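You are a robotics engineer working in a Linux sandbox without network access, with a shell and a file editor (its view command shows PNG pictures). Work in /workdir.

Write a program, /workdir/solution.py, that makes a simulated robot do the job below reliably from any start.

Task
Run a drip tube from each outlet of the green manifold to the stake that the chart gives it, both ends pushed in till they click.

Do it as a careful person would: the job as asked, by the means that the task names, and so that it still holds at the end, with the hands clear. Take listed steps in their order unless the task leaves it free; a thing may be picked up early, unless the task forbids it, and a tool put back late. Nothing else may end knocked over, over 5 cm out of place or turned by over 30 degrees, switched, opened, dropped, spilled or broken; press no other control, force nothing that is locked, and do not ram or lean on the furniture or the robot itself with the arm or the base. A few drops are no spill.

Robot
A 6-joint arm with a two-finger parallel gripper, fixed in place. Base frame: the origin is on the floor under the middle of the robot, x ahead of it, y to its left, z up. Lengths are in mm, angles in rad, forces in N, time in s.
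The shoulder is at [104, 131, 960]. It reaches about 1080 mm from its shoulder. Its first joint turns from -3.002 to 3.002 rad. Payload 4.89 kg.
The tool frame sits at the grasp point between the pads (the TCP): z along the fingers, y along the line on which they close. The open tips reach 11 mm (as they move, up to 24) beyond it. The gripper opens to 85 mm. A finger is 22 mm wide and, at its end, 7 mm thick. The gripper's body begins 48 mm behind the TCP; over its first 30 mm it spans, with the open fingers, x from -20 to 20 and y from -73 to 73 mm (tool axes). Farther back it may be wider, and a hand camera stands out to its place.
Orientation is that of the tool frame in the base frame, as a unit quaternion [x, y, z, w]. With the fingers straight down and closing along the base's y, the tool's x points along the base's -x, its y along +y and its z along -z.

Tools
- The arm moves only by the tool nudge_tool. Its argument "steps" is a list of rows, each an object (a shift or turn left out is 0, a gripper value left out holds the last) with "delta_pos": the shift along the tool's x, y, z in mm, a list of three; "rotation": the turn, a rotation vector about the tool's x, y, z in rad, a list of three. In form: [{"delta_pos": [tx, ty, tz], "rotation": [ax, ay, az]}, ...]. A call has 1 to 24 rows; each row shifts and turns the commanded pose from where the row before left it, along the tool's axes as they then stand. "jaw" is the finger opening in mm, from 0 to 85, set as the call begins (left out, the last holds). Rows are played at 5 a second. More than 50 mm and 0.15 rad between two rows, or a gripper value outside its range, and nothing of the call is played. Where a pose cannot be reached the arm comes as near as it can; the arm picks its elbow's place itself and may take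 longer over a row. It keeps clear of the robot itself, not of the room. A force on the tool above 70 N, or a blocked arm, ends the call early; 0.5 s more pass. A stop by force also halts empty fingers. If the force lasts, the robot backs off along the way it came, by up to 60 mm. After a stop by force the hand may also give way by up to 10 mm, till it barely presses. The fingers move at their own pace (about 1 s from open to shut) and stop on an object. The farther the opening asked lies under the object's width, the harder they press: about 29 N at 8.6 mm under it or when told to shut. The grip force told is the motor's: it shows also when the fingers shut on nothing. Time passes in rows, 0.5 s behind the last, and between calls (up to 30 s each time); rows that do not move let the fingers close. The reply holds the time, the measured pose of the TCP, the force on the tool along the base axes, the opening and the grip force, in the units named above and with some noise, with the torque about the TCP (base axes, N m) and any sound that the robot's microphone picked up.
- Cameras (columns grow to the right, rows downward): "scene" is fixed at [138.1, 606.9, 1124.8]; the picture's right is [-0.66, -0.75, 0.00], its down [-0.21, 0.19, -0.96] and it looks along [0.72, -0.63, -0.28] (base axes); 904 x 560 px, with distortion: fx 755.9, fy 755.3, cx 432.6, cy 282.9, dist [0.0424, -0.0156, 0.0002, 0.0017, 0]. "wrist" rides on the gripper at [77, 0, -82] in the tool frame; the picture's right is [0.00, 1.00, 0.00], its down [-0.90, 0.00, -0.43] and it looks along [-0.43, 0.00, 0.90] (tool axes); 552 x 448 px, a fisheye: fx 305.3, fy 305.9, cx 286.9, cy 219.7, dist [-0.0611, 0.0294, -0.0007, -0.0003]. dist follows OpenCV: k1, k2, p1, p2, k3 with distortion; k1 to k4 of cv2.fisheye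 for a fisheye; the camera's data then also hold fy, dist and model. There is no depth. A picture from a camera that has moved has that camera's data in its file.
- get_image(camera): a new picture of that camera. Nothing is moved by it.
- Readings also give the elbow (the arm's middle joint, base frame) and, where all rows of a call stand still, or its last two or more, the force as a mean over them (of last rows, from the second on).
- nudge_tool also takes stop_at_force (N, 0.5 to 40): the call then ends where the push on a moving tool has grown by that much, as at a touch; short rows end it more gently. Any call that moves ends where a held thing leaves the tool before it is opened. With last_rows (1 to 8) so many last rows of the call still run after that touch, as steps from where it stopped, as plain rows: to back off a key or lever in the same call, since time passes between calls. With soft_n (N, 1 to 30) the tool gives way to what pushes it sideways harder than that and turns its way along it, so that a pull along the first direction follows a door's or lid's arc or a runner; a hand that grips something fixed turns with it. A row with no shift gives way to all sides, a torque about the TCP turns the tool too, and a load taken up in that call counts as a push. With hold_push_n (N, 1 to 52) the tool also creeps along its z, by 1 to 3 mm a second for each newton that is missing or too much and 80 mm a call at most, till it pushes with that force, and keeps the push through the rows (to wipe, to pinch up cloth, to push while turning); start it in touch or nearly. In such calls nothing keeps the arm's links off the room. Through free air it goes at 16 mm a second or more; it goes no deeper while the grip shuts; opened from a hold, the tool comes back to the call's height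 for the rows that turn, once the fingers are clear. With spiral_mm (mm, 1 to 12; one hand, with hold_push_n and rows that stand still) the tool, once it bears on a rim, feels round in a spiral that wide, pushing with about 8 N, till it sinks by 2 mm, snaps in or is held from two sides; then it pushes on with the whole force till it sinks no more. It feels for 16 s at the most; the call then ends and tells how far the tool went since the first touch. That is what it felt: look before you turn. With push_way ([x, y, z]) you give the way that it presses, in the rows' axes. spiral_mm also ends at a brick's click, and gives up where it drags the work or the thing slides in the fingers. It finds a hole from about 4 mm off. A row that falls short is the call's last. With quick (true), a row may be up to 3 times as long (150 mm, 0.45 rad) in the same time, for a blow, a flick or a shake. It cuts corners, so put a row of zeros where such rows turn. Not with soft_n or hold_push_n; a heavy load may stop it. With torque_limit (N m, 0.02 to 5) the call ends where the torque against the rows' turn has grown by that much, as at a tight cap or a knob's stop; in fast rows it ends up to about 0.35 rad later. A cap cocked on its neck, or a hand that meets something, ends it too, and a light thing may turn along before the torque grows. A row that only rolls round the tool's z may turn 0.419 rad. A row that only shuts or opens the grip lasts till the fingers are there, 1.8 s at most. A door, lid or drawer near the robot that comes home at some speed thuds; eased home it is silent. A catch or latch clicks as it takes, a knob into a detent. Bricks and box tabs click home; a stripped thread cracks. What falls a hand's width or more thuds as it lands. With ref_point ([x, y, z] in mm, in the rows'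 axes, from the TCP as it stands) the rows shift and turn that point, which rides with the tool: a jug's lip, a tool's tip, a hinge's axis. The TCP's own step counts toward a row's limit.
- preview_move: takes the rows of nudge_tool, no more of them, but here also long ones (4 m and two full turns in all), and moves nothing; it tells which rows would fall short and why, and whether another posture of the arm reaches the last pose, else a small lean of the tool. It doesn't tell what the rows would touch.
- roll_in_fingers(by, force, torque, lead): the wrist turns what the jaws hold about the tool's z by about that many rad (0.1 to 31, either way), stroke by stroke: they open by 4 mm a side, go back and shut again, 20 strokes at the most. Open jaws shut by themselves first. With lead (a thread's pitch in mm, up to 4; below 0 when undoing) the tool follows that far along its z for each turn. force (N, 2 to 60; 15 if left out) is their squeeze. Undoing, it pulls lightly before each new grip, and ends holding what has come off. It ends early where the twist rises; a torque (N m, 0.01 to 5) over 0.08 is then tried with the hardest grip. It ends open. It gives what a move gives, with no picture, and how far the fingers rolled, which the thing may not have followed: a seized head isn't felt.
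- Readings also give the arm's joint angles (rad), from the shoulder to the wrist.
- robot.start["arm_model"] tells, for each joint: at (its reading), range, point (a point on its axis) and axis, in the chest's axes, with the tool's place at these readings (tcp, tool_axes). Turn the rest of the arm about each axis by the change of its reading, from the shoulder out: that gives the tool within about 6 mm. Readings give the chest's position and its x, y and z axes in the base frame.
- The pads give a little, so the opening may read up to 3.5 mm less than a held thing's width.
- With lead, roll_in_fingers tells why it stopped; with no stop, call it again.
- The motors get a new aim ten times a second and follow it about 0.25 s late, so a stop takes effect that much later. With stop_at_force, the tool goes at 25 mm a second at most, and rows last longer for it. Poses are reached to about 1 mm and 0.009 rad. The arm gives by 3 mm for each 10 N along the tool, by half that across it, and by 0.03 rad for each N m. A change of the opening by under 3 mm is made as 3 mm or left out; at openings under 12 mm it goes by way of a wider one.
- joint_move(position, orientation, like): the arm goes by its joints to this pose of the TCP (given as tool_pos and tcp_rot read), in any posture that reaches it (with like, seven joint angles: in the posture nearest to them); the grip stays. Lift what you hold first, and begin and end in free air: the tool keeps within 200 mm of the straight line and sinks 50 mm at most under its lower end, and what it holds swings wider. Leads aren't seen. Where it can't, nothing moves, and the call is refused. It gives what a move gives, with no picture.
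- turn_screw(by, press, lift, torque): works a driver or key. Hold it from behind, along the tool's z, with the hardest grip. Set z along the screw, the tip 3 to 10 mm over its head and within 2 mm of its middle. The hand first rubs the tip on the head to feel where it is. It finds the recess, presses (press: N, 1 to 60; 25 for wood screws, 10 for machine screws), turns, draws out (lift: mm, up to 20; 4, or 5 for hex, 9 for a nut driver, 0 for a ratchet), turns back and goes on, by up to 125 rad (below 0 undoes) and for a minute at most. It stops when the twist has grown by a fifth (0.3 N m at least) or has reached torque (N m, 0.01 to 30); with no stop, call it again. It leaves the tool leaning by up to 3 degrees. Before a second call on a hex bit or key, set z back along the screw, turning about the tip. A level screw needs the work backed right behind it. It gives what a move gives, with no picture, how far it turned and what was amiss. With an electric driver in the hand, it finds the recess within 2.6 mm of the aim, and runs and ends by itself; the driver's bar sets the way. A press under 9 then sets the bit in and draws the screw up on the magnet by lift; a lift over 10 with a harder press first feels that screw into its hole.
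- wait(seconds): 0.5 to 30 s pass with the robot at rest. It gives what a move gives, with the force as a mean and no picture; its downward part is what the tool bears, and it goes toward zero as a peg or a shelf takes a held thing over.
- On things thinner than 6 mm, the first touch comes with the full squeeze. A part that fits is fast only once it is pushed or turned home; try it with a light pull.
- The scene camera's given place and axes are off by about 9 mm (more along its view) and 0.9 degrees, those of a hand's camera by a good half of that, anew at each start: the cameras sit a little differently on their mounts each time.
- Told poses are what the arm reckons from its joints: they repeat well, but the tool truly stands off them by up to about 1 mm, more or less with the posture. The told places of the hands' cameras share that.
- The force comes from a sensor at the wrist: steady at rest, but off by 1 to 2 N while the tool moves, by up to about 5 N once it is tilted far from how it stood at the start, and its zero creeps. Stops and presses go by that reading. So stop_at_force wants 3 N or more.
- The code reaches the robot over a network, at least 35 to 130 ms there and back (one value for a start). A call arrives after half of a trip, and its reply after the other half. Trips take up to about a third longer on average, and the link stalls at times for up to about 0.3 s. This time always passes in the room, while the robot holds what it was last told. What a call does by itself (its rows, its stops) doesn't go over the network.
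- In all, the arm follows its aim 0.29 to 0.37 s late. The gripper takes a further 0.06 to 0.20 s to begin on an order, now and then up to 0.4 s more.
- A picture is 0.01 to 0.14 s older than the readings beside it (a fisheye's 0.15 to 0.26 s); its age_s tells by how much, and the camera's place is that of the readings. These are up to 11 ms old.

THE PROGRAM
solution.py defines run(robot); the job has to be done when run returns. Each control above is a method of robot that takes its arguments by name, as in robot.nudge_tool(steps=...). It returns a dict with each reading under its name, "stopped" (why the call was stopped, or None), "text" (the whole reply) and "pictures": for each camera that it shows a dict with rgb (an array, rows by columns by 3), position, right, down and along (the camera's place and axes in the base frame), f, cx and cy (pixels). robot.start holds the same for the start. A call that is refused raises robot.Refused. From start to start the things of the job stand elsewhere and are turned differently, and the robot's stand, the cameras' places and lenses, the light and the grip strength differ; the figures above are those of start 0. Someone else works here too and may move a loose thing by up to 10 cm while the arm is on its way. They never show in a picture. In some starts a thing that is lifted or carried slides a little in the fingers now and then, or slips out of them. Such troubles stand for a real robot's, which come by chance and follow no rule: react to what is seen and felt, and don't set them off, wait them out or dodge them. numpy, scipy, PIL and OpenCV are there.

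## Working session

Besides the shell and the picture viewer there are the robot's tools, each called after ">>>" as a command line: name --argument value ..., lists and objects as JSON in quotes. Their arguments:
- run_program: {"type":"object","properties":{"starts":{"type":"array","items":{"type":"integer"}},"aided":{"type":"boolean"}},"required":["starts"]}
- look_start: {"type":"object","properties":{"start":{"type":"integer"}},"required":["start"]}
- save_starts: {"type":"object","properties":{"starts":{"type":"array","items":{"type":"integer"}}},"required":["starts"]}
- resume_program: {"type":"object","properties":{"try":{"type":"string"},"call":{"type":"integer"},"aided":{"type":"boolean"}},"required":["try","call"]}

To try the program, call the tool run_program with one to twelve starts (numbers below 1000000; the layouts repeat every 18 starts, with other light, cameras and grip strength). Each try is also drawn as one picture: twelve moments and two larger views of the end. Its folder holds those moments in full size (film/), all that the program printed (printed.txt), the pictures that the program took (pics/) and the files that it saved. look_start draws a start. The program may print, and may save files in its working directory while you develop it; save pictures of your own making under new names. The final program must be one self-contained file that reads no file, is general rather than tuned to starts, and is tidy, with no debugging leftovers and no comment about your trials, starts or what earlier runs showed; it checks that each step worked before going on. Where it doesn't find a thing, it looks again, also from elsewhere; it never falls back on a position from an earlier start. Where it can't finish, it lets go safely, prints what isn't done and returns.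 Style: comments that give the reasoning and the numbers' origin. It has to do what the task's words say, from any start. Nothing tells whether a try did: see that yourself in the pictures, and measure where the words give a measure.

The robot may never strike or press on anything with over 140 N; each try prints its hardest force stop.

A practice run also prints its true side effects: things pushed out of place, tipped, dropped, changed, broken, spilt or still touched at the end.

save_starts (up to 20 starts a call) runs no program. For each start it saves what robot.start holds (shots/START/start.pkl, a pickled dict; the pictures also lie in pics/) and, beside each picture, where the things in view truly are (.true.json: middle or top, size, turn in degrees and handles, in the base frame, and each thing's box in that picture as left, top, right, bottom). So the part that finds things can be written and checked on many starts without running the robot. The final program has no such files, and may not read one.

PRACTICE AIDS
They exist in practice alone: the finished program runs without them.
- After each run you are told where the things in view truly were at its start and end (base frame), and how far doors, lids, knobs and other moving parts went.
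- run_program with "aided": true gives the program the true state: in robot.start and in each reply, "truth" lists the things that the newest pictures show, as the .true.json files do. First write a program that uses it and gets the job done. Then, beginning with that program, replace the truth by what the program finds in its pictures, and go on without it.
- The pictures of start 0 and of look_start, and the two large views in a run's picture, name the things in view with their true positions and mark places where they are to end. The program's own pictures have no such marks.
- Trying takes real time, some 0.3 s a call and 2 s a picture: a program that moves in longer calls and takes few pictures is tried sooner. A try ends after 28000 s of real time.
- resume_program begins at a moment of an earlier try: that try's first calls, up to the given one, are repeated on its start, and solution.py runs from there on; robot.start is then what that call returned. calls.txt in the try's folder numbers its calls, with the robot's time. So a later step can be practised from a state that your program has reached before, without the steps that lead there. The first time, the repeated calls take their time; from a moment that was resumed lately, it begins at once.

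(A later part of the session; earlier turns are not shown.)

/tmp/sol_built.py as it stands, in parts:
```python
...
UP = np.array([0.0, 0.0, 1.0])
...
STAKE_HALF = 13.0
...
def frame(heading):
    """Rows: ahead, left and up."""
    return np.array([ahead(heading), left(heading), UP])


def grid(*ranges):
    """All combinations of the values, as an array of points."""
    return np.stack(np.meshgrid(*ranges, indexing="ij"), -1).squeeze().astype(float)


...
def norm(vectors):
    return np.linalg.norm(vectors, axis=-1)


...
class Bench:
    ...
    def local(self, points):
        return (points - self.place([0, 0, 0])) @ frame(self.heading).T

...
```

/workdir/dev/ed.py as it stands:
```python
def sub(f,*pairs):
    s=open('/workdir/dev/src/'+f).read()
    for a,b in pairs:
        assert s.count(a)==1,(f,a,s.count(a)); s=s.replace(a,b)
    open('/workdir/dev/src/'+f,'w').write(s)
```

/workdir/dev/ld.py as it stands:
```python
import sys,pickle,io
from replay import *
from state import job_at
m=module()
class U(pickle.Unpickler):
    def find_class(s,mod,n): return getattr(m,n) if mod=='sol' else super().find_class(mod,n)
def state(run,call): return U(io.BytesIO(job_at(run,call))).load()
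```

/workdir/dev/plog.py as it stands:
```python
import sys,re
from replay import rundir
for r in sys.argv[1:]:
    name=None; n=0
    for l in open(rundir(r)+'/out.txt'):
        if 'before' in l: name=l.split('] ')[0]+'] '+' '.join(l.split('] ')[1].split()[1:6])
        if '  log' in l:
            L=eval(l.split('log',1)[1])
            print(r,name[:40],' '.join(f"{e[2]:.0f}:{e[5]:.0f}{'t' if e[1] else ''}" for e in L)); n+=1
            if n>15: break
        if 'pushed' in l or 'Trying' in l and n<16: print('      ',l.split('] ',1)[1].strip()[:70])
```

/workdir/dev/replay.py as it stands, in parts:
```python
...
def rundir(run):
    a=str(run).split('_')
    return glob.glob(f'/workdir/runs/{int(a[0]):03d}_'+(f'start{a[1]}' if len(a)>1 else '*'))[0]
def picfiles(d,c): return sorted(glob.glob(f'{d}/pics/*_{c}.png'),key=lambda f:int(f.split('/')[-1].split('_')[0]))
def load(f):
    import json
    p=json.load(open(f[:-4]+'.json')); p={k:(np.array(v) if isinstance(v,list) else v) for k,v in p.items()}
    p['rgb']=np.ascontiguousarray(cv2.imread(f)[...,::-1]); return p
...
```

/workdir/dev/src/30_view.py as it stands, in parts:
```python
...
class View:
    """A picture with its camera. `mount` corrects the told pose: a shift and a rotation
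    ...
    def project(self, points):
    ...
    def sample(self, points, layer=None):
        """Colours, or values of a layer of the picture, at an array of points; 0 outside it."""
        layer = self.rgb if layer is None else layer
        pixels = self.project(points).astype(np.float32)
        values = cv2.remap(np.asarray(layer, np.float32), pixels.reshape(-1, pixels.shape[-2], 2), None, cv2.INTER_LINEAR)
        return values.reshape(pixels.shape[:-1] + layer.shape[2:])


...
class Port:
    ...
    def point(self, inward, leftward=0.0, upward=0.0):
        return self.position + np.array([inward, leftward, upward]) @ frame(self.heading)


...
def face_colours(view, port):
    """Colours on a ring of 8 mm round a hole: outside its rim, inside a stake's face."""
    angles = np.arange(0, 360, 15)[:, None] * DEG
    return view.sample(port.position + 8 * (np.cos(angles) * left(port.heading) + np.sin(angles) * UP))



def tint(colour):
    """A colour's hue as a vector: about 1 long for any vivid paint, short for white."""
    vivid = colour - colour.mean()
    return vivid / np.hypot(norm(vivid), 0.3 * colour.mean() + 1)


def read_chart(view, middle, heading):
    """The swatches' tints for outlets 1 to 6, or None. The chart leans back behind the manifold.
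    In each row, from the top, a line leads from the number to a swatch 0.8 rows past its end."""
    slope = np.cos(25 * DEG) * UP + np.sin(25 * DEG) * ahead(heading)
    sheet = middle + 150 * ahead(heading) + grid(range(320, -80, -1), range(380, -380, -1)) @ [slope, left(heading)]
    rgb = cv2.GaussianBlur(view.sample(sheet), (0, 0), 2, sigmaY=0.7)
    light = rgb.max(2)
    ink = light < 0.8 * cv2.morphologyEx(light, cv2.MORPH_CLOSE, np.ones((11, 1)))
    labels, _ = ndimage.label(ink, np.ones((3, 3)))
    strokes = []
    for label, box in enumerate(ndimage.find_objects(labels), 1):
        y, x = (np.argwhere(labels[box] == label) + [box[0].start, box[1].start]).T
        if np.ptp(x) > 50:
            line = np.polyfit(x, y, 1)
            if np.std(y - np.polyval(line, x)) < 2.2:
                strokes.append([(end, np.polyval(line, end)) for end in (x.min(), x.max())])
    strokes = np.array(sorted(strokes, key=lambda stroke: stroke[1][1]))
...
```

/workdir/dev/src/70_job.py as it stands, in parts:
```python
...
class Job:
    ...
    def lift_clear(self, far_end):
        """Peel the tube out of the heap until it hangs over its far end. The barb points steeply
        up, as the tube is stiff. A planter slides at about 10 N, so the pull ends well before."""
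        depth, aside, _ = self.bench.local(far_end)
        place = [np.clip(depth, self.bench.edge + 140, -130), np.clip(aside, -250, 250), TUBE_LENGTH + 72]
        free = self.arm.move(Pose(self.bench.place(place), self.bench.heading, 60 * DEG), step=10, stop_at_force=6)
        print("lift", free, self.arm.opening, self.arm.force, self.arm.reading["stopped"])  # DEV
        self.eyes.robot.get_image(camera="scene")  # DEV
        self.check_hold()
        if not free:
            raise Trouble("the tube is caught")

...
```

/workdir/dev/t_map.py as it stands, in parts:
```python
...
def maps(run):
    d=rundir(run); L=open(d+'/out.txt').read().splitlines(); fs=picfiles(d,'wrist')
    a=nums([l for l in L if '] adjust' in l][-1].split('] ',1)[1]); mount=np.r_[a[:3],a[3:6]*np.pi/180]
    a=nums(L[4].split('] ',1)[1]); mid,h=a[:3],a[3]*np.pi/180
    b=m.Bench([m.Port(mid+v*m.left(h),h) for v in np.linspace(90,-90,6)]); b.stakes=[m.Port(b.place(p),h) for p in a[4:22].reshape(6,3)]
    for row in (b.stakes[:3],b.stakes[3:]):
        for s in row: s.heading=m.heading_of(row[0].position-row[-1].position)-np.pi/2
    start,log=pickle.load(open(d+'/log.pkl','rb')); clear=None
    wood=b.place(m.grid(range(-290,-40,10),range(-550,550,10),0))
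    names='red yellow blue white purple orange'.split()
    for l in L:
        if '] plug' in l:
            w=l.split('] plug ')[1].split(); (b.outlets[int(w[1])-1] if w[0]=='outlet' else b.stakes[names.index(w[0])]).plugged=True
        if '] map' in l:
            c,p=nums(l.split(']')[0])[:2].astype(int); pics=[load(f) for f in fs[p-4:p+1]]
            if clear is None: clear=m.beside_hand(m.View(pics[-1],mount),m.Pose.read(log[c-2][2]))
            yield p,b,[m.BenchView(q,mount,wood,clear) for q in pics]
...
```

View /tmp/wrist.png

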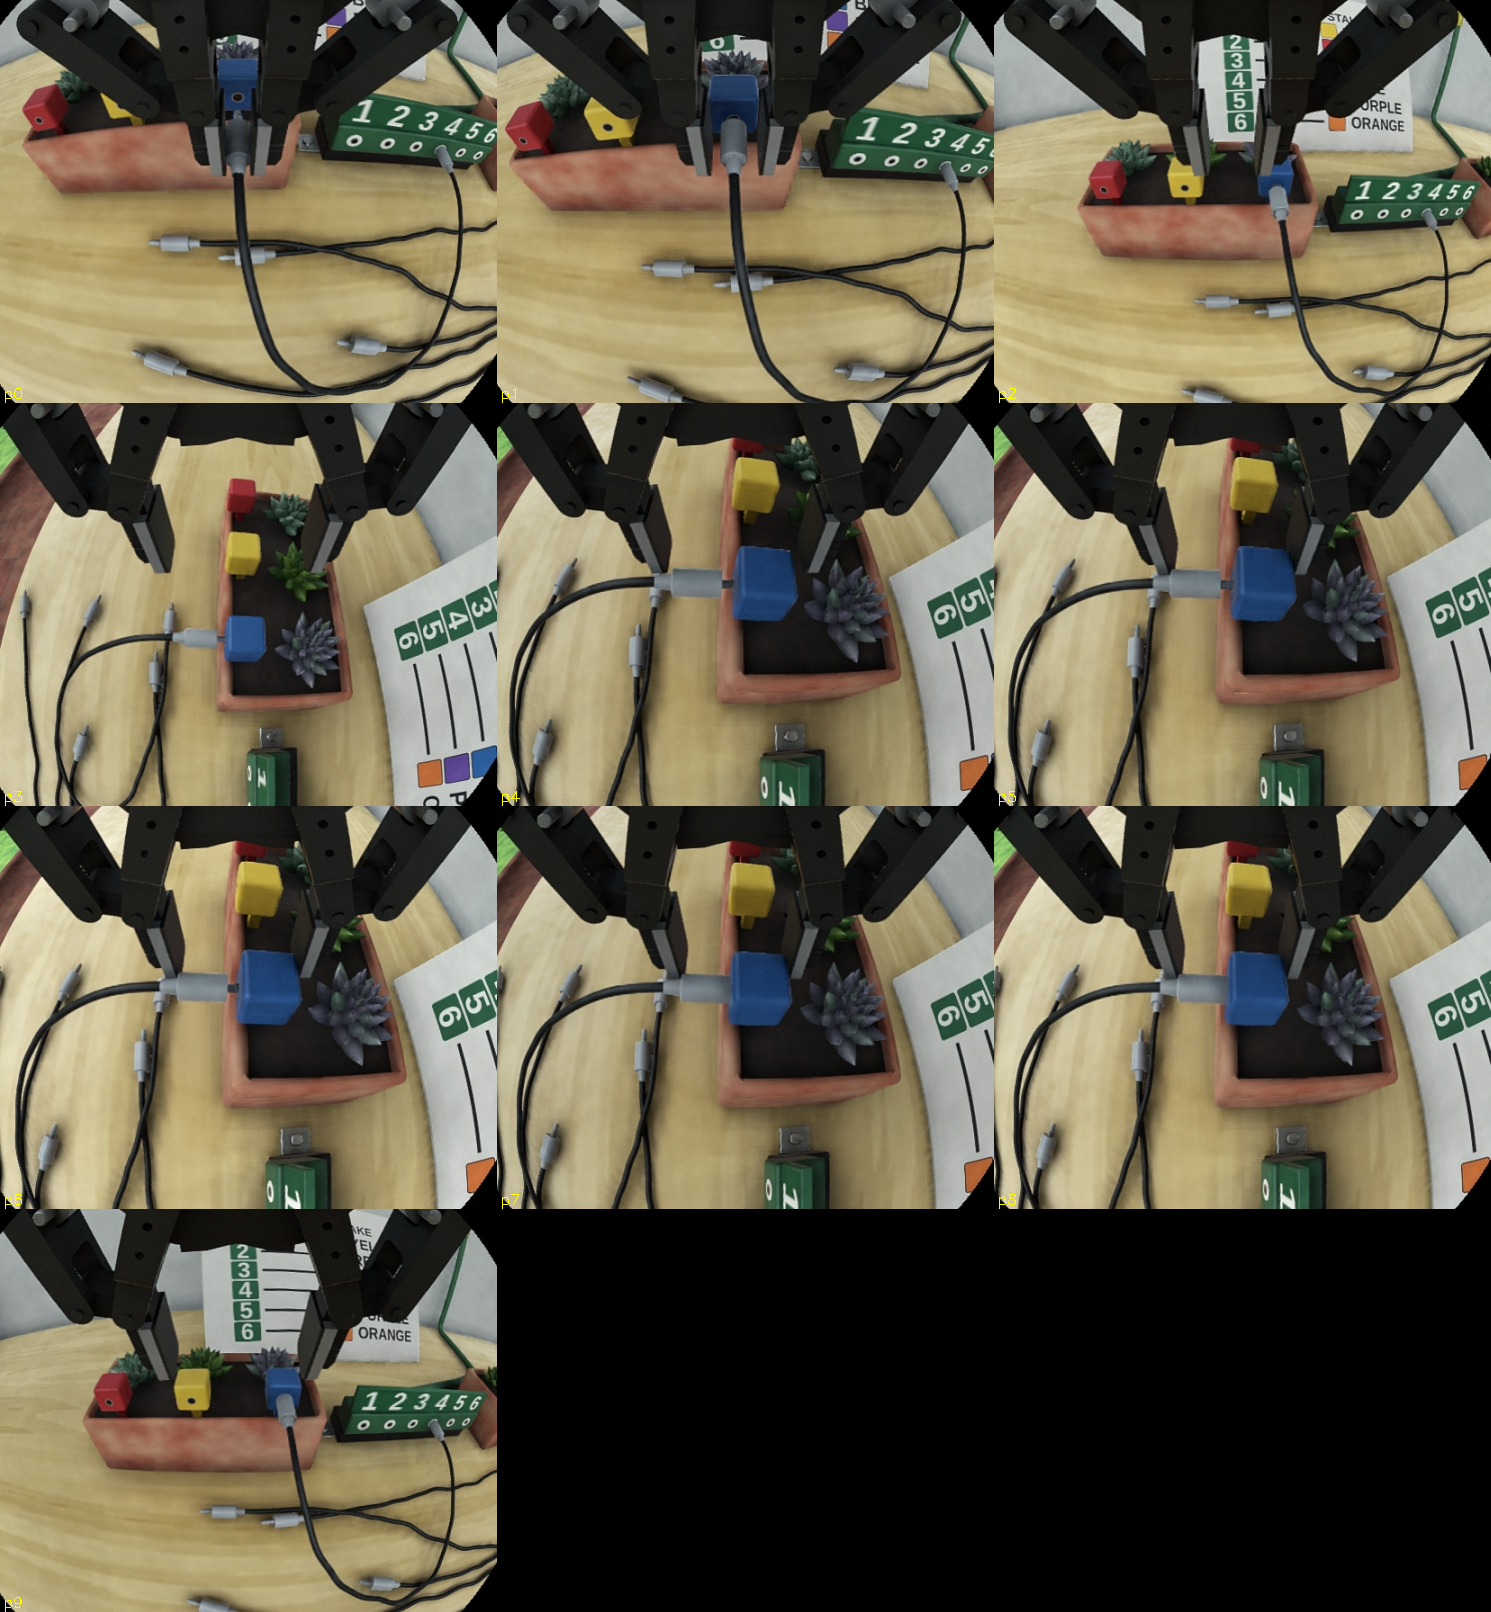

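```bash
cd /workdir/dev; cat ed.py; python3 plog.py 17_7 17_17 17_4 | cut -c1-260; grep -h "before" ../runs/017_start{7,17}/out.txt | cut -c1-120; ls -la --time-style=full-iso ../runs | grep -E "016|017|018"
```

```text
def sub(f,*pairs):
    s=open('/workdir/dev/src/'+f).read()
    for a,b in pairs:
        assert s.count(a)==1,(f,a,s.count(a)); s=s.replace(a,b)
    open('/workdir/dev/src/'+f,'w').write(s)
17_7 [c65 p26 156s] outlet 4 -0.25 [0.13 0.2 2:2 4:6 5:8 6:11 6:19 6:22 6:24 8:21t 9:22t 9:22t 10:22t 11:23t 12:22t 12:27
       pushed outlet 4 snap 11.7 slid 0.25
17_7 [c113 p37 254s] the stake of line 4 2:1 4:5 5:4 6:6 7:8 8:7t 10:-1t 12:-1t 12:4
       pushed the stake of line 4 snap 12.2 slid -0.5
       Trying again at outlet 1: the connector sits badly in the fingers.
17_7 [c186 p55 437s] outlet 1 -0.75 [ 0.14 2:1 3:4 6:4 6:7 7:10 8:14 12:9 12:14
       pushed outlet 1 snap 12.4 slid -0.75
17_7 [c228 p66 519s] the stake of line 1 2:3 2:6 6:0t 6:5t 7:7t 6:7t 7:9t 7:9t 7:11t 8:11t 8:11t 8:11t 9:11t 9:12t 9:13t 11:8t
       pushed the stake of line 1  11.4 slid 0.5
17_7 [c228 p66 519s] the stake of line 1 12:5 11:9 13:5t 13:10
       pushed the stake of line 1 snap 13.1 slid 0.0
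       Trying again at outlet 2: the connector sits badly in the fingers.
17_7 [c315 p85 744s] outlet 2 -0.75 [ 0.06 2:3 3:8 5:9 5:12 6:17 7:22 8:20t 11:17t 11:18
       pushed outlet 2 snap 10.7 slid -0.25
17_7 [c359 p96 830s] the stake of line 2 3:2 4:5 5:4 6:7 8:3t 11:-0t 11:4
       pushed the stake of line 2 snap 11.0 slid -0.75
17_7 [c403 p106 940s] outlet 3 -0.25 [0.25 0. 3:1 4:4 6:4 7:6 8:11 9:14 12:10 13:13
       pushed outlet 3 snap 12.9 slid -0.25
17_7 [c445 p117 1017s] the stake of line 3 2:1 4:5 4:6 6:5 6:6 8:3t 9:5t 11:3t 13:3t 13:8
       pushed the stake of line 3 snap 12.8 slid 0.0
17_7 [c492 p127 1137s] outlet 5 0.0 [-0.47 0. 2:3 3:7 4:11 6:11 7:15 7:21 8:23 10:18t 12:16t 12:22
       pushed outlet 5 snap 12.5 slid -0.25
17_7 [c536 p138 1220s] the stake of line 5 3:1 4:4 5:6 6:4 7:7 9:5t 10:3t 12:2t 12:5
       pushed the stake of line 5 snap 12.4 slid -0.5
       Trying again at outlet 6: the fingers did not close on the connector a
       Trying again at outlet 6: the fingers did not close on the connector a
17_7 [c630 p164 1429s] outlet 6 -0.75 [0.06 0 2:4 3:8 4:12 4:14 6:14 7:20 7:24 8:22t 11:17t 11:19
       pushed outlet 6 snap 11.3 slid 1.0
17_7 [c674 p175 1510s] the stake of line 6 2:2 4:4 5:6 6:3 7:6 8:6t 11:0t 12:0t 12:6
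       pushed the stake of line 6 snap 12.5 slid 0.75
17_17 [c65 p26 154s] outlet 4 -1.25 [ 0.47 2:2 4:6 6:7 7:10 7:14 10:12 12:11 12:17
       pushed outlet 4 snap 11.8 slid -0.75
17_17 [c107 p37 235s] the stake of line 4 2:2 4:5 4:6 6:2t 7:4t 8:6t 8:7t 10:0t 12:2t 12:8
       pushed the stake of line 4 snap 12.3 slid -0.5
17_17 [c154 p47 369s] outlet 1 0.5 [ 0.09 2:1 4:3 7:4 8:6 8:10 12:7 13:7
       pushed outlet 1 snap 13.2 slid 0.25
17_17 [c195 p58 446s] the stake of line 1 2:3 3:6 3:7 6:3t 7:7t 7:6t 8:7t 8:8t 9:5t 11:5t 12:2t 12:8
       pushed the stake of line 1 snap 11.6 slid 0.25
17_17 [c244 p68 584s] outlet 2 0.25 [ 0.1 3:2 4:4 7:4 7:6 8:11 9:13 13:8 13:14
       pushed outlet 2 snap 13.0 slid 0.75
17_17 [c287 p79 665s] the stake of line 2 2:3 4:7 6:1t 7:4t 8:6t 9:4t 11:3t 11:8
       pushed the stake of line 2 snap 10.9 slid -0.5
17_17 [c332 p89 786s] outlet 3 0.75 [ 0.18 3:-0 4:3 5:5 7:5 8:9 10:13 12:7 14:10
       pushed outlet 3 snap 13.5 slid 1.0
17_17 [c374 p100 863s] the stake of line 3 3:2 3:6 4:8 6:1t 7:4t 8:8t 8:7t 8:7t 9:9t 9:9t 10:9t 11:6t 12:5t 12:9
       pushed the stake of line 3 snap 12.1 slid 0.5
17_17 [c425 p110 1007s] outlet 5 0.25 [ 0.16 3:1 4:4 6:4 7:5 8:9 9:12 13:7 13:11
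       pushed outlet 5 snap 12.9 slid 0.25
17_17 [c467 p121 1082s] the stake of line 5 2:1 4:3 5:6 6:5 7:6 8:3t 10:3t 13:2t 13:7
       pushed the stake of line 5 snap 13.3 slid 0.5
17_17 [c513 p131 1196s] outlet 6 -1.25 [ 0.31 3:3 4:5 6:6 7:10 8:13 8:16 12:12 12:14
       pushed outlet 6 snap 12.2 slid -1.0
17_17 [c555 p142 1270s] the stake of line 6 2:2 4:5 4:5 6:4 6:5 7:8 8:6t 8:8t 9:7t 12:-1t 12:3
       pushed the stake of line 6 snap 11.7 slid 0.25
17_4 [c65 p26 156s] outlet 4 -0.5 [0.56 0.03 2:3 4:5 6:6 7:9 10:6 12:7 12:9
       pushed outlet 4 snap 11.8 slid -0.5
17_4 [c106 p37 236s] the stake of line 4 2:2 4:5 5:4 6:5 7:7 8:5t 8:7t 10:-0t 12:-0t 12:5
       pushed the stake of line 4 snap 12.1 slid -0.75
17_4 [c153 p47 359s] outlet 1 0.0 [ 0.58 2:3 4:3 6:4 7:6 8:10 12:6 13:8
       pushed outlet 1 snap 12.6 slid -0.25
17_4 [c194 p58 438s] the stake of line 1 2:1 4:4 6:5 7:6 8:3t 9:6t 11:2t 11:6
       pushed the stake of line 1 snap 11.4 slid 0.0
17_4 [c239 p68 553s] outlet 2 -0.25 [0.03 0.1 2:3 3:6 5:6 6:10 7:16 8:19 12:11 12:18
       pushed outlet 2 snap 11.9 slid 0.0
17_4 [c281 p79 633s] the stake of line 2 2:2 4:3 6:3 7:6 8:7 10:-1t 13:-1t 13:4
       pushed the stake of line 2 snap 12.7 slid -1.25
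17_4 [c326 p89 744s] outlet 3 -0.25 [0.31 0.1 2:1 4:5 6:5 6:7 7:12 11:16 12:9
       pushed outlet 3 snap 12.3 slid -0.25
17_4 [c367 p100 819s] the stake of line 3 2:1 5:4 6:3 7:6 8:7 9:5t 11:-0t 12:-0t 12:4
       pushed the stake of line 3 snap 12.4 slid 0.0
17_4 [c413 p110 934s] outlet 5 -0.25 [0.42 0. 2:2 4:4 6:4 7:6 8:10 11:7 12:8
       pushed outlet 5 snap 12.4 slid -0.25
17_4 [c455 p121 1010s] the stake of line 5 3:3 4:4 4:6 6:3 7:7 8:6t 11:-1t 12:2t 12:6
       pushed the stake of line 5 snap 12.4 slid 0.0
       Trying again at outlet 6: there is no room for the hand at the connect
       Trying again at outlet 6: the connector is no longer where it was seen
       Trying again at outlet 6: there is no room for the hand at the connect
       Trying again at outlet 6: the connector is no longer where it was seen
       Trying again at outlet 6: the connector is no longer where it was seen
       Trying again at outlet 6: there is no room for the hand at the connect
       Trying again at outlet 6: there is no room for the hand at the connect
       Trying again at outlet 6: there is no room for the hand at the connect
       Trying again at outlet 6: there is no room for the hand at the connect
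       Trying again at outlet 6: there is no room for the hand at the connect
       Trying again at outlet 6: there is no room for the hand at the connect
       Trying again at outlet 6: there is no room for the hand at the connect
       Trying again at outlet 6: the connector is no longer where it was seen
       Trying again at outlet 6: there is no room for the hand at the connect
       Trying again at outlet 6: there is no room for the hand at the connect
       Trying again at outlet 6: the connector is no longer where it was seen
       Trying again at outlet 6: the connector is no longer where it was seen
       Trying again at outlet 6: the connector is no longer where it was seen
       Trying again at outlet 6: the connector is no longer where it was seen
       Trying again at outlet 6: there is no room for the hand at the connect
       Trying again at outlet 6: there is no room for the hand at the connect
       Trying again at outlet 6: there is no room for the hand at the connect
       Trying again at outlet 6: there is no room for the hand at the connect
       Trying again at outlet 6: there is no room for the hand at the connect
       Trying again at outlet 6: the connector is no longer where it was seen
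       Trying again at outlet 6: the connector is no longer where it was seen
[c65 p26 156s] before outlet 4 -0.25 [0.13 0.2  0.  ]
[c113 p37 254s] before the stake of line 4 -0.25 [-0.27  0.04  0.  ]
[c186 p55 437s] before outlet 1 -0.75 [ 0.14 -0.32  0.  ]
[c228 p66 519s] before the stake of line 1 -0.5 [-0.12 -0.39  0.  ]
[c315 p85 744s] before outlet 2 -0.75 [ 0.06 -0.16  0.  ]
[c359 p96 830s] before the stake of line 2 -0.5 [-0.19 -0.08  0.  ]
[c403 p106 940s] before outlet 3 -0.25 [0.25 0.13 0.  ]
[c445 p117 1017s] before the stake of line 3 -0.25 [-0.22  0.03  0.  ]
[c492 p127 1137s] before outlet 5 0.0 [-0.47  0.04  0.  ]
[c536 p138 1220s] before the stake of line 5 -0.5 [ 0.39 -0.11  0.  ]
[c630 p164 1429s] before outlet 6 -0.75 [0.06 0.06 0.  ]
[c674 p175 1510s] before the stake of line 6 0.25 [-0.01  0.2   0.  ]
[c65 p26 154s] before outlet 4 -1.25 [ 0.47 -0.2   0.  ]
[c107 p37 235s] before the stake of line 4 -0.75 [0.49 0.15 0.  ]
[c154 p47 369s] before outlet 1 0.5 [ 0.09 -0.25  0.  ]
[c195 p58 446s] before the stake of line 1 -0.75 [ 0.26 -0.23  0.  ]
[c244 p68 584s] before outlet 2 0.25 [ 0.1 -0.1  0. ]
[c287 p79 665s] before the stake of line 2 -0.5 [ 0.16 -0.15  0.  ]
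[c332 p89 786s] before outlet 3 0.75 [ 0.18 -0.16  0.  ]
[c374 p100 863s] before the stake of line 3 0.25 [ 0.38 -0.27  0.  ]
[c425 p110 1007s] before outlet 5 0.25 [ 0.16 -0.18  0.  ]
[c467 p121 1082s] before the stake of line 5 -0.25 [ 0.26 -0.13  0.  ]
[c513 p131 1196s] before outlet 6 -1.25 [ 0.31 -0.33  0.  ]
[c555 p142 1270s] before the stake of line 6 0.0 [0.16 0.17 0.  ]
drwxr-xr-x  4 agent agent 4096 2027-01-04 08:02:18.510181661 +0000 011_start2
drwxr-xr-x  4 agent agent 4096 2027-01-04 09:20:25.038352950 +0000 016_start2
drwxr-xr-x  4 agent agent 4096 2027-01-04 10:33:14.894512664 +0000 017_start0
drwxr-xr-x  4 agent agent 4096 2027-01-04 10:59:01.278569183 +0000 017_start11
drwxr-xr-x  4 agent agent 4096 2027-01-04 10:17:55.514479062 +0000 017_start17
drwxr-xr-x  4 agent agent 4096 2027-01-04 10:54:53.658560133 +0000 017_start2
drwxr-xr-x  4 agent agent 4096 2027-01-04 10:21:24.822486712 +0000 017_start4
drwxr-xr-x  4 agent agent 4096 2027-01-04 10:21:00.462485821 +0000 017_start7
drwxr-xr-x  4 agent agent 4096 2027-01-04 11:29:11.258635337 +0000 018_start11
```

```bash
cd /workdir/dev; python3 - <<'E'
from ed import sub
sub('30_view.py',
('''np.sin(angles) * UP))



def tint(colour):
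    """A colour's hue as a vector: about 1 long for any vivid paint, short for white."""
    vivid = colour - colour.mean()
    return vivid / np.hypot(norm(vivid), 0.3 * colour.mean() + 1)
''','''np.sin(angles) * UP))


def tint(colours):
    """A colour's hue as a vector: about 1 long for any vivid paint, short for white."""
    light = colours.mean(-1, keepdims=True)
    return (colours - light) / np.hypot(norm(colours - light)[..., None], 0.3 * light + 1)


def find_head(view, stake):
    """Where a stake's socket is now, or None. Its hole need not show: the silhouette of the
    stake's head, a cube, is matched to its paint, up to 25 mm from where it was."""
    cell, middle, axes = 0.25, stake.point(STAKE_HALF), frame(stake.heading)
    colours = view.sample(middle + cell * grid(range(-220, 221), range(-220, 221), 0) @ axes)
    paint = np.clip(1.4 - norm(tint(colours) - stake.tint) / 0.35, 0, 1) * np.sqrt(colours.max(2))
    eye, corners = axes @ (view.position - middle), STAKE_HALF * grid(*[(-1, 1)] * 3).reshape(-1, 3)
    outline = (corners + (eye - corners) * corners[:, 2:] / (corners[:, 2:] - eye[2]))[:, 1::-1]
    cube = cv2.fillConvexPoly(np.zeros((241, 241), np.float32), cv2.convexHull(np.int32(outline / cell + 120.5)), 1)
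    score = cv2.matchTemplate(np.float32(paint), cube, cv2.TM_CCOEFF_NORMED)
    _, best, _, (column, row) = cv2.minMaxLoc(score)
    dbg.append((colours, paint, cube, best, row, column))  # DEV
    return stake.point(cell * (row - 100), cell * (column - 100)) if best > 0.4 else None


dbg = []  # DEV
'''))
E
cat > t_head.py <<'E'
from ld import *
import cv2
rows=[]
for run,call in (('17_7',680),('17_17',560),('17_4',460)):
    s=state(run,call); b=s['job']['bench']; d=rundir(run)
    log=pickle.load(open(d+'/log.pkl','rb'))[1]
    n=sum(1 for e in log[:call] if e[0]=='get_image' and e[1]['camera']=='wrist')
    fs=picfiles(d,'wrist')[n+1:n+6]
    for st in b.stakes:
        out=[];ims=[]
        for f in fs:
            v=m.View(load(f),s['mount']); px=v.project(st.position)
            if abs(b.local(v.position)[1]-b.local(st.position)[1])>170: continue
            p=m.find_head(v,st); c,pa,cu,best,r,cc=m.dbg[-1]
            out.append((None if p is None else (m.frame(st.heading)@(p-st.position))[:2],round(best,2)))
            im=c.astype(np.uint8)[...,::-1].copy(); k=cv2.findContours(cu.astype(np.uint8),0,1)[0][0]+[cc,r]; cv2.polylines(im,[k],True,(0,255,0),1)
            ims.append(cv2.resize(np.hstack([im,np.repeat((pa*16).astype(np.uint8)[...,None],3,2)]),None,fx=.4,fy=.4,interpolation=cv2.INTER_AREA))
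        print(run,st.tint,out); rows.append(ims[0])
cv2.imwrite('/tmp/o.png',np.vstack([np.hstack(rows[i:i+3]) for i in range(0,18,3)]))
E
time python3 t_head.py
```

```text
17_7 [ 0.54  0.2  -0.74] [(array([-0.  ,  0.75]), 0.87)]
17_7 [ 0.79 -0.38 -0.41] []Traceback (most recent call last):
  File "/workdir/dev/t_head.py", line 18, in <module>
    print(run,st.tint,out); rows.append(ims[0])
                                        ~~~^^^
IndexError: list index out of range

real	3m10.004s
user	3m9.725s
sys	0m0.868s
```

View /tmp/o.png

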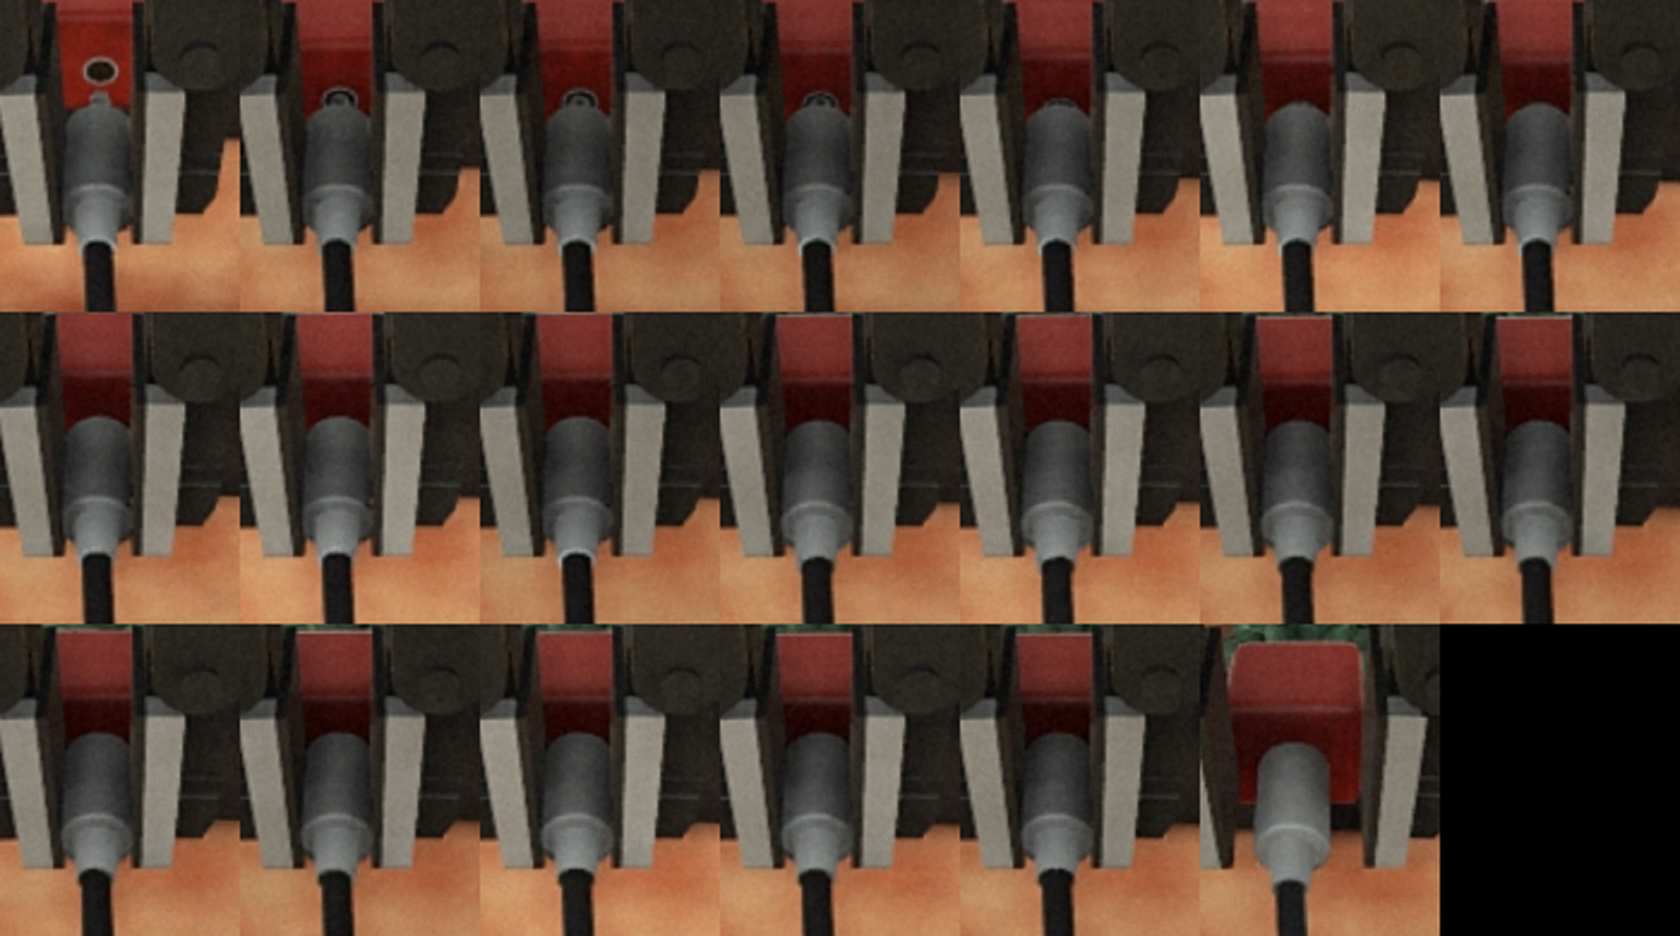

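```bash
cd /workdir/dev; ls /tmp/state_*; sed -i "s/fs=picfiles(d,'wrist')\[n+1:n+6\]/fs=picfiles(d,'wrist')[{'17_7':176,'17_17':143,'17_4':122}[run]:][:5]/" t_head.py; (python3 -c "
from ld import *
state('17_17',560)" &) ; python3 -c "
from ld import *
state('17_4',460)"; sleep 20; time python3 t_head.py
```

```text
/tmp/state_17_0_108.pkl
/tmp/state_17_11_130.pkl
/tmp/state_17_11_221.pkl
/tmp/state_17_4_106.pkl
/tmp/state_17_7_680.pkl
17_7 [ 0.54  0.2  -0.74] [(array([-0.  ,  0.75]), 0.87)]
17_7 [ 0.79 -0.38 -0.41] []Traceback (most recent call last):
  File "/workdir/dev/t_head.py", line 18, in <module>
    print(run,st.tint,out); rows.append(ims[0])
                                        ~~~^^^
IndexError: list index out of range

real	0m0.578s
user	0m0.726s
sys	0m0.048s
```

View /tmp/o.png

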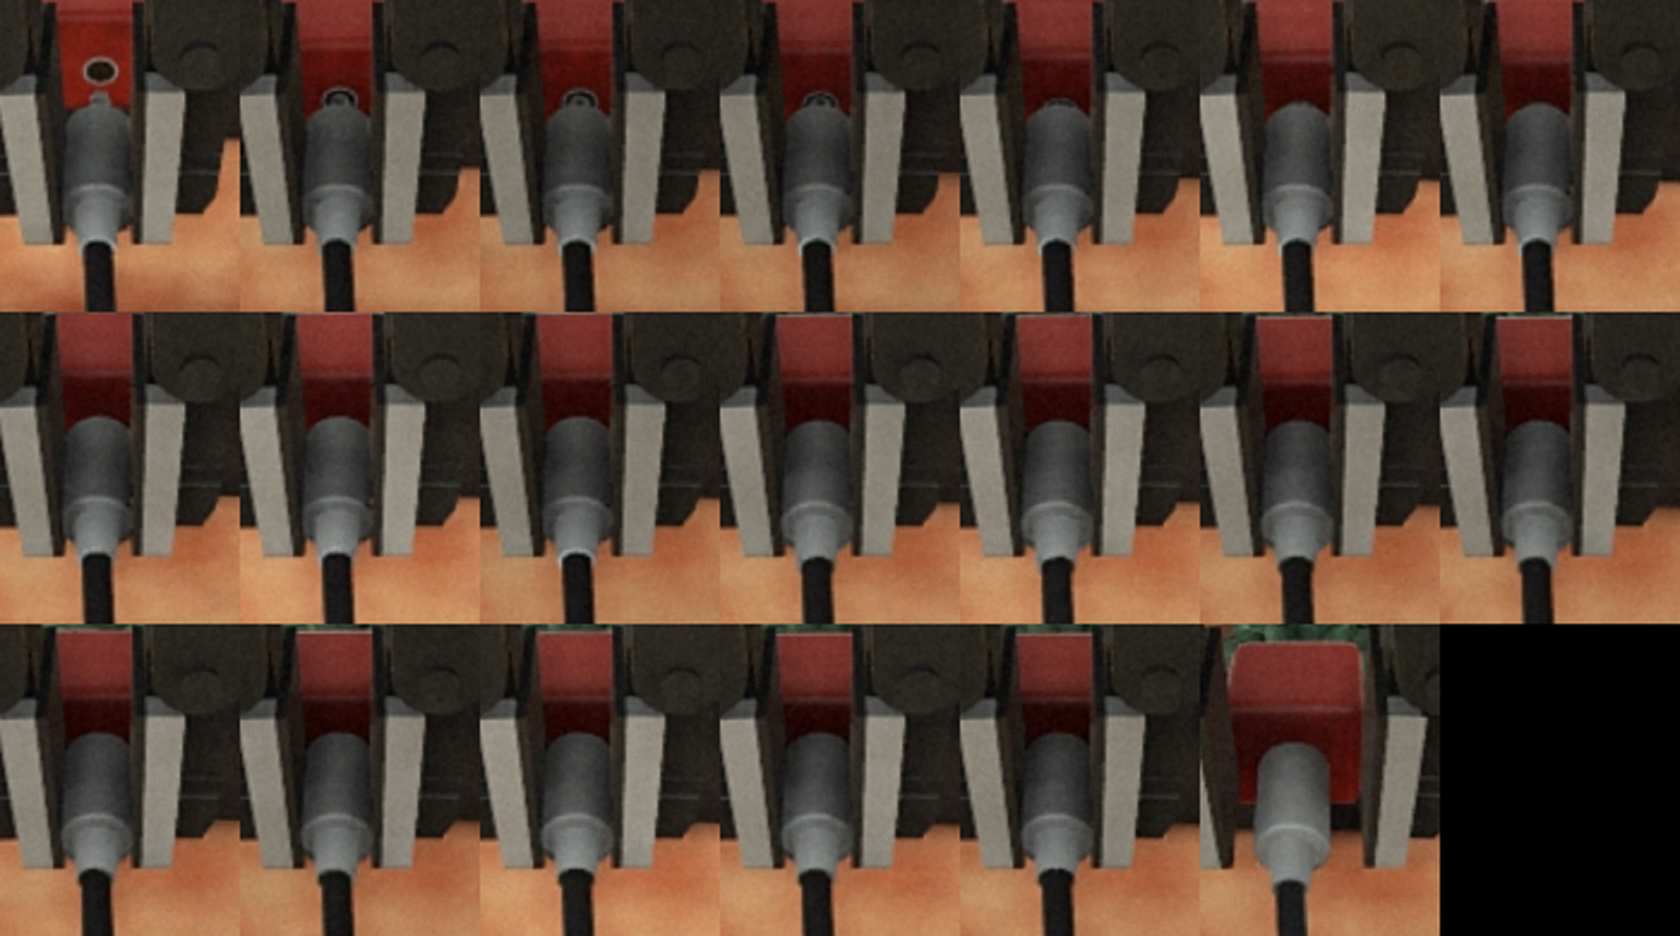

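```bash
cd /workdir/dev; python3 - <<'E'
from ld import *
s=state('17_7',680); b=s['job']['bench']; fs=picfiles(rundir('17_7'),'wrist'); print(len(fs))
for f in fs[-8:]: print(f[-20:], b.local(m.View(load(f)).position))
print([b.local(st.position) for st in b.stakes])
E
tail -5 ../runs/017_start7/out.txt | cut -c1-200
```

```text
182
7/pics/726_wrist.png [-183.29 -302.68  207.15]
7/pics/728_wrist.png [-137.59 -335.28  198.95]
7/pics/741_wrist.png [-109.83 -334.14  198.15]
7/pics/746_wrist.png [-248.74 -340.64  334.75]
7/pics/748_wrist.png [-152.7  -170.56  349.15]
7/pics/750_wrist.png [-316.71   -0.58  307.65]
7/pics/752_wrist.png [-153.05  168.86  349.25]
7/pics/754_wrist.png [-248.8   339.37  335.35]
[array([  7.26, 272.55, 101.95]), array([ 13.4 , 344.59, 101.86]), array([ -18.76, -185.69,  102.08]), array([  0.75, 200.51, 102.29]), array([ -15.36, -257.4 ,  102.26]), array([ -11.83, -329.04,  102.39])]
[c674 p175 1510s] before the stake of line 6 0.25 [-0.01  0.2   0.  ]
[c684 p175 1533s]   log [(3.0, 0, 2.1, 0.7, -0.3, 1.5, 0.5, 1.1), (5.0, 0, 4.1, 0.6, -0.6, 4.4, 0.0, 0.8), (6.0, 0, 4.9, 0.5, -0.3, 5.8, -1.4, 0.5), (7.0, 0, 6.1, 0.5, -0.3, 3.4, -1.2, 0.6), (9.0, 0, 
[c687 p176 1537s] pushed the stake of line 6 snap 12.5 slid 0.75
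[c700 p181 1555s] map snap []
[c700 p181 1555s] All lines are run, and every end has clicked.
```

```bash
cd /workdir/dev; sed -i "s/{'17_7':176,'17_17':143,'17_4':122}/{'17_7':177,'17_17':144,'17_4':123}/" t_head.py; rm /tmp/o.png; time python3 t_head.py
```

```text
17_7 [ 0.54  0.2  -0.74] [(array([-0.  ,  0.75]), 0.87), (array([ 6.25, 25.  ]), 0.45)]
17_7 [ 0.79 -0.38 -0.41] [(array([ 0.75, -0.5 ]), 0.79)]
17_7 [ 0.22 -0.06 -0.16] [(array([-0.5 ,  0.75]), 0.92), (array([-0.5,  1.5]), 0.79)]
17_7 [-0.59 -0.1   0.69] [(None, 0.2), (array([-1.5 ,  0.75]), 0.79)]
17_7 [ 0.08 -0.63  0.55] [(array([1.75, 0.5 ]), 0.82), (array([ 1.25, -0.  ]), 0.87)]
17_7 [ 0.72 -0.09 -0.62] [(array([ 2. , -0.5]), 0.78), (array([ 3.25, -3.  ]), 0.6)]
17_17 [ 0.51  0.25 -0.77] [(array([1.  , 6.75]), 0.62), (array([ 1. , -2.5]), 0.78)]
17_17 [ 0.8  -0.39 -0.41] [(array([2., 2.]), 0.79), (array([0.5 , 1.75]), 0.78)]
17_17 [ 0.11  0.04 -0.15] [(array([-1.75, -0.25]), 0.88), (array([-0.75, -0.25]), 0.46)]
17_17 [-0.63 -0.07  0.69] [(array([1.5, 0. ]), 0.88), (array([-0.25,  1.5 ]), 0.78)]
17_17 [ 0.01 -0.61  0.6 ] [(None, 0.2), (array([ 1., -1.]), 0.86)]
17_17 [ 0.71 -0.06 -0.65] [(array([ 0.5, -0.5]), 0.78), (array([ 3.  , -3.75]), 0.58)]
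17_4 [ 0.51  0.26 -0.76] [(array([-5.25, -1.25]), 0.49), (None, 0.08)]
17_4 [ 0.79 -0.31 -0.48] [(array([3.75, 3.5 ]), 0.65), (array([ 1.25, -0.  ]), 0.78)]
17_4 [ 0.07 -0.14  0.07] [(array([-0.5 , -0.25]), 0.88), (array([0.75, 8.25]), 0.62)]
17_4 [-0.53 -0.22  0.75] [(array([  2.25, -10.75]), 0.61), (array([-1.75,  1.75]), 0.77)]
17_4 [-0.01 -0.62  0.63] [(None, 0.39), (array([ 1.5, -0.5]), 0.87)]
17_4 [ 0.7  -0.04 -0.66] [(array([0.75, 0.  ]), 0.92), (array([ 1.5, -2. ]), 0.67)]
real	0m2.604s
user	0m2.645s
sys	0m0.181s
```

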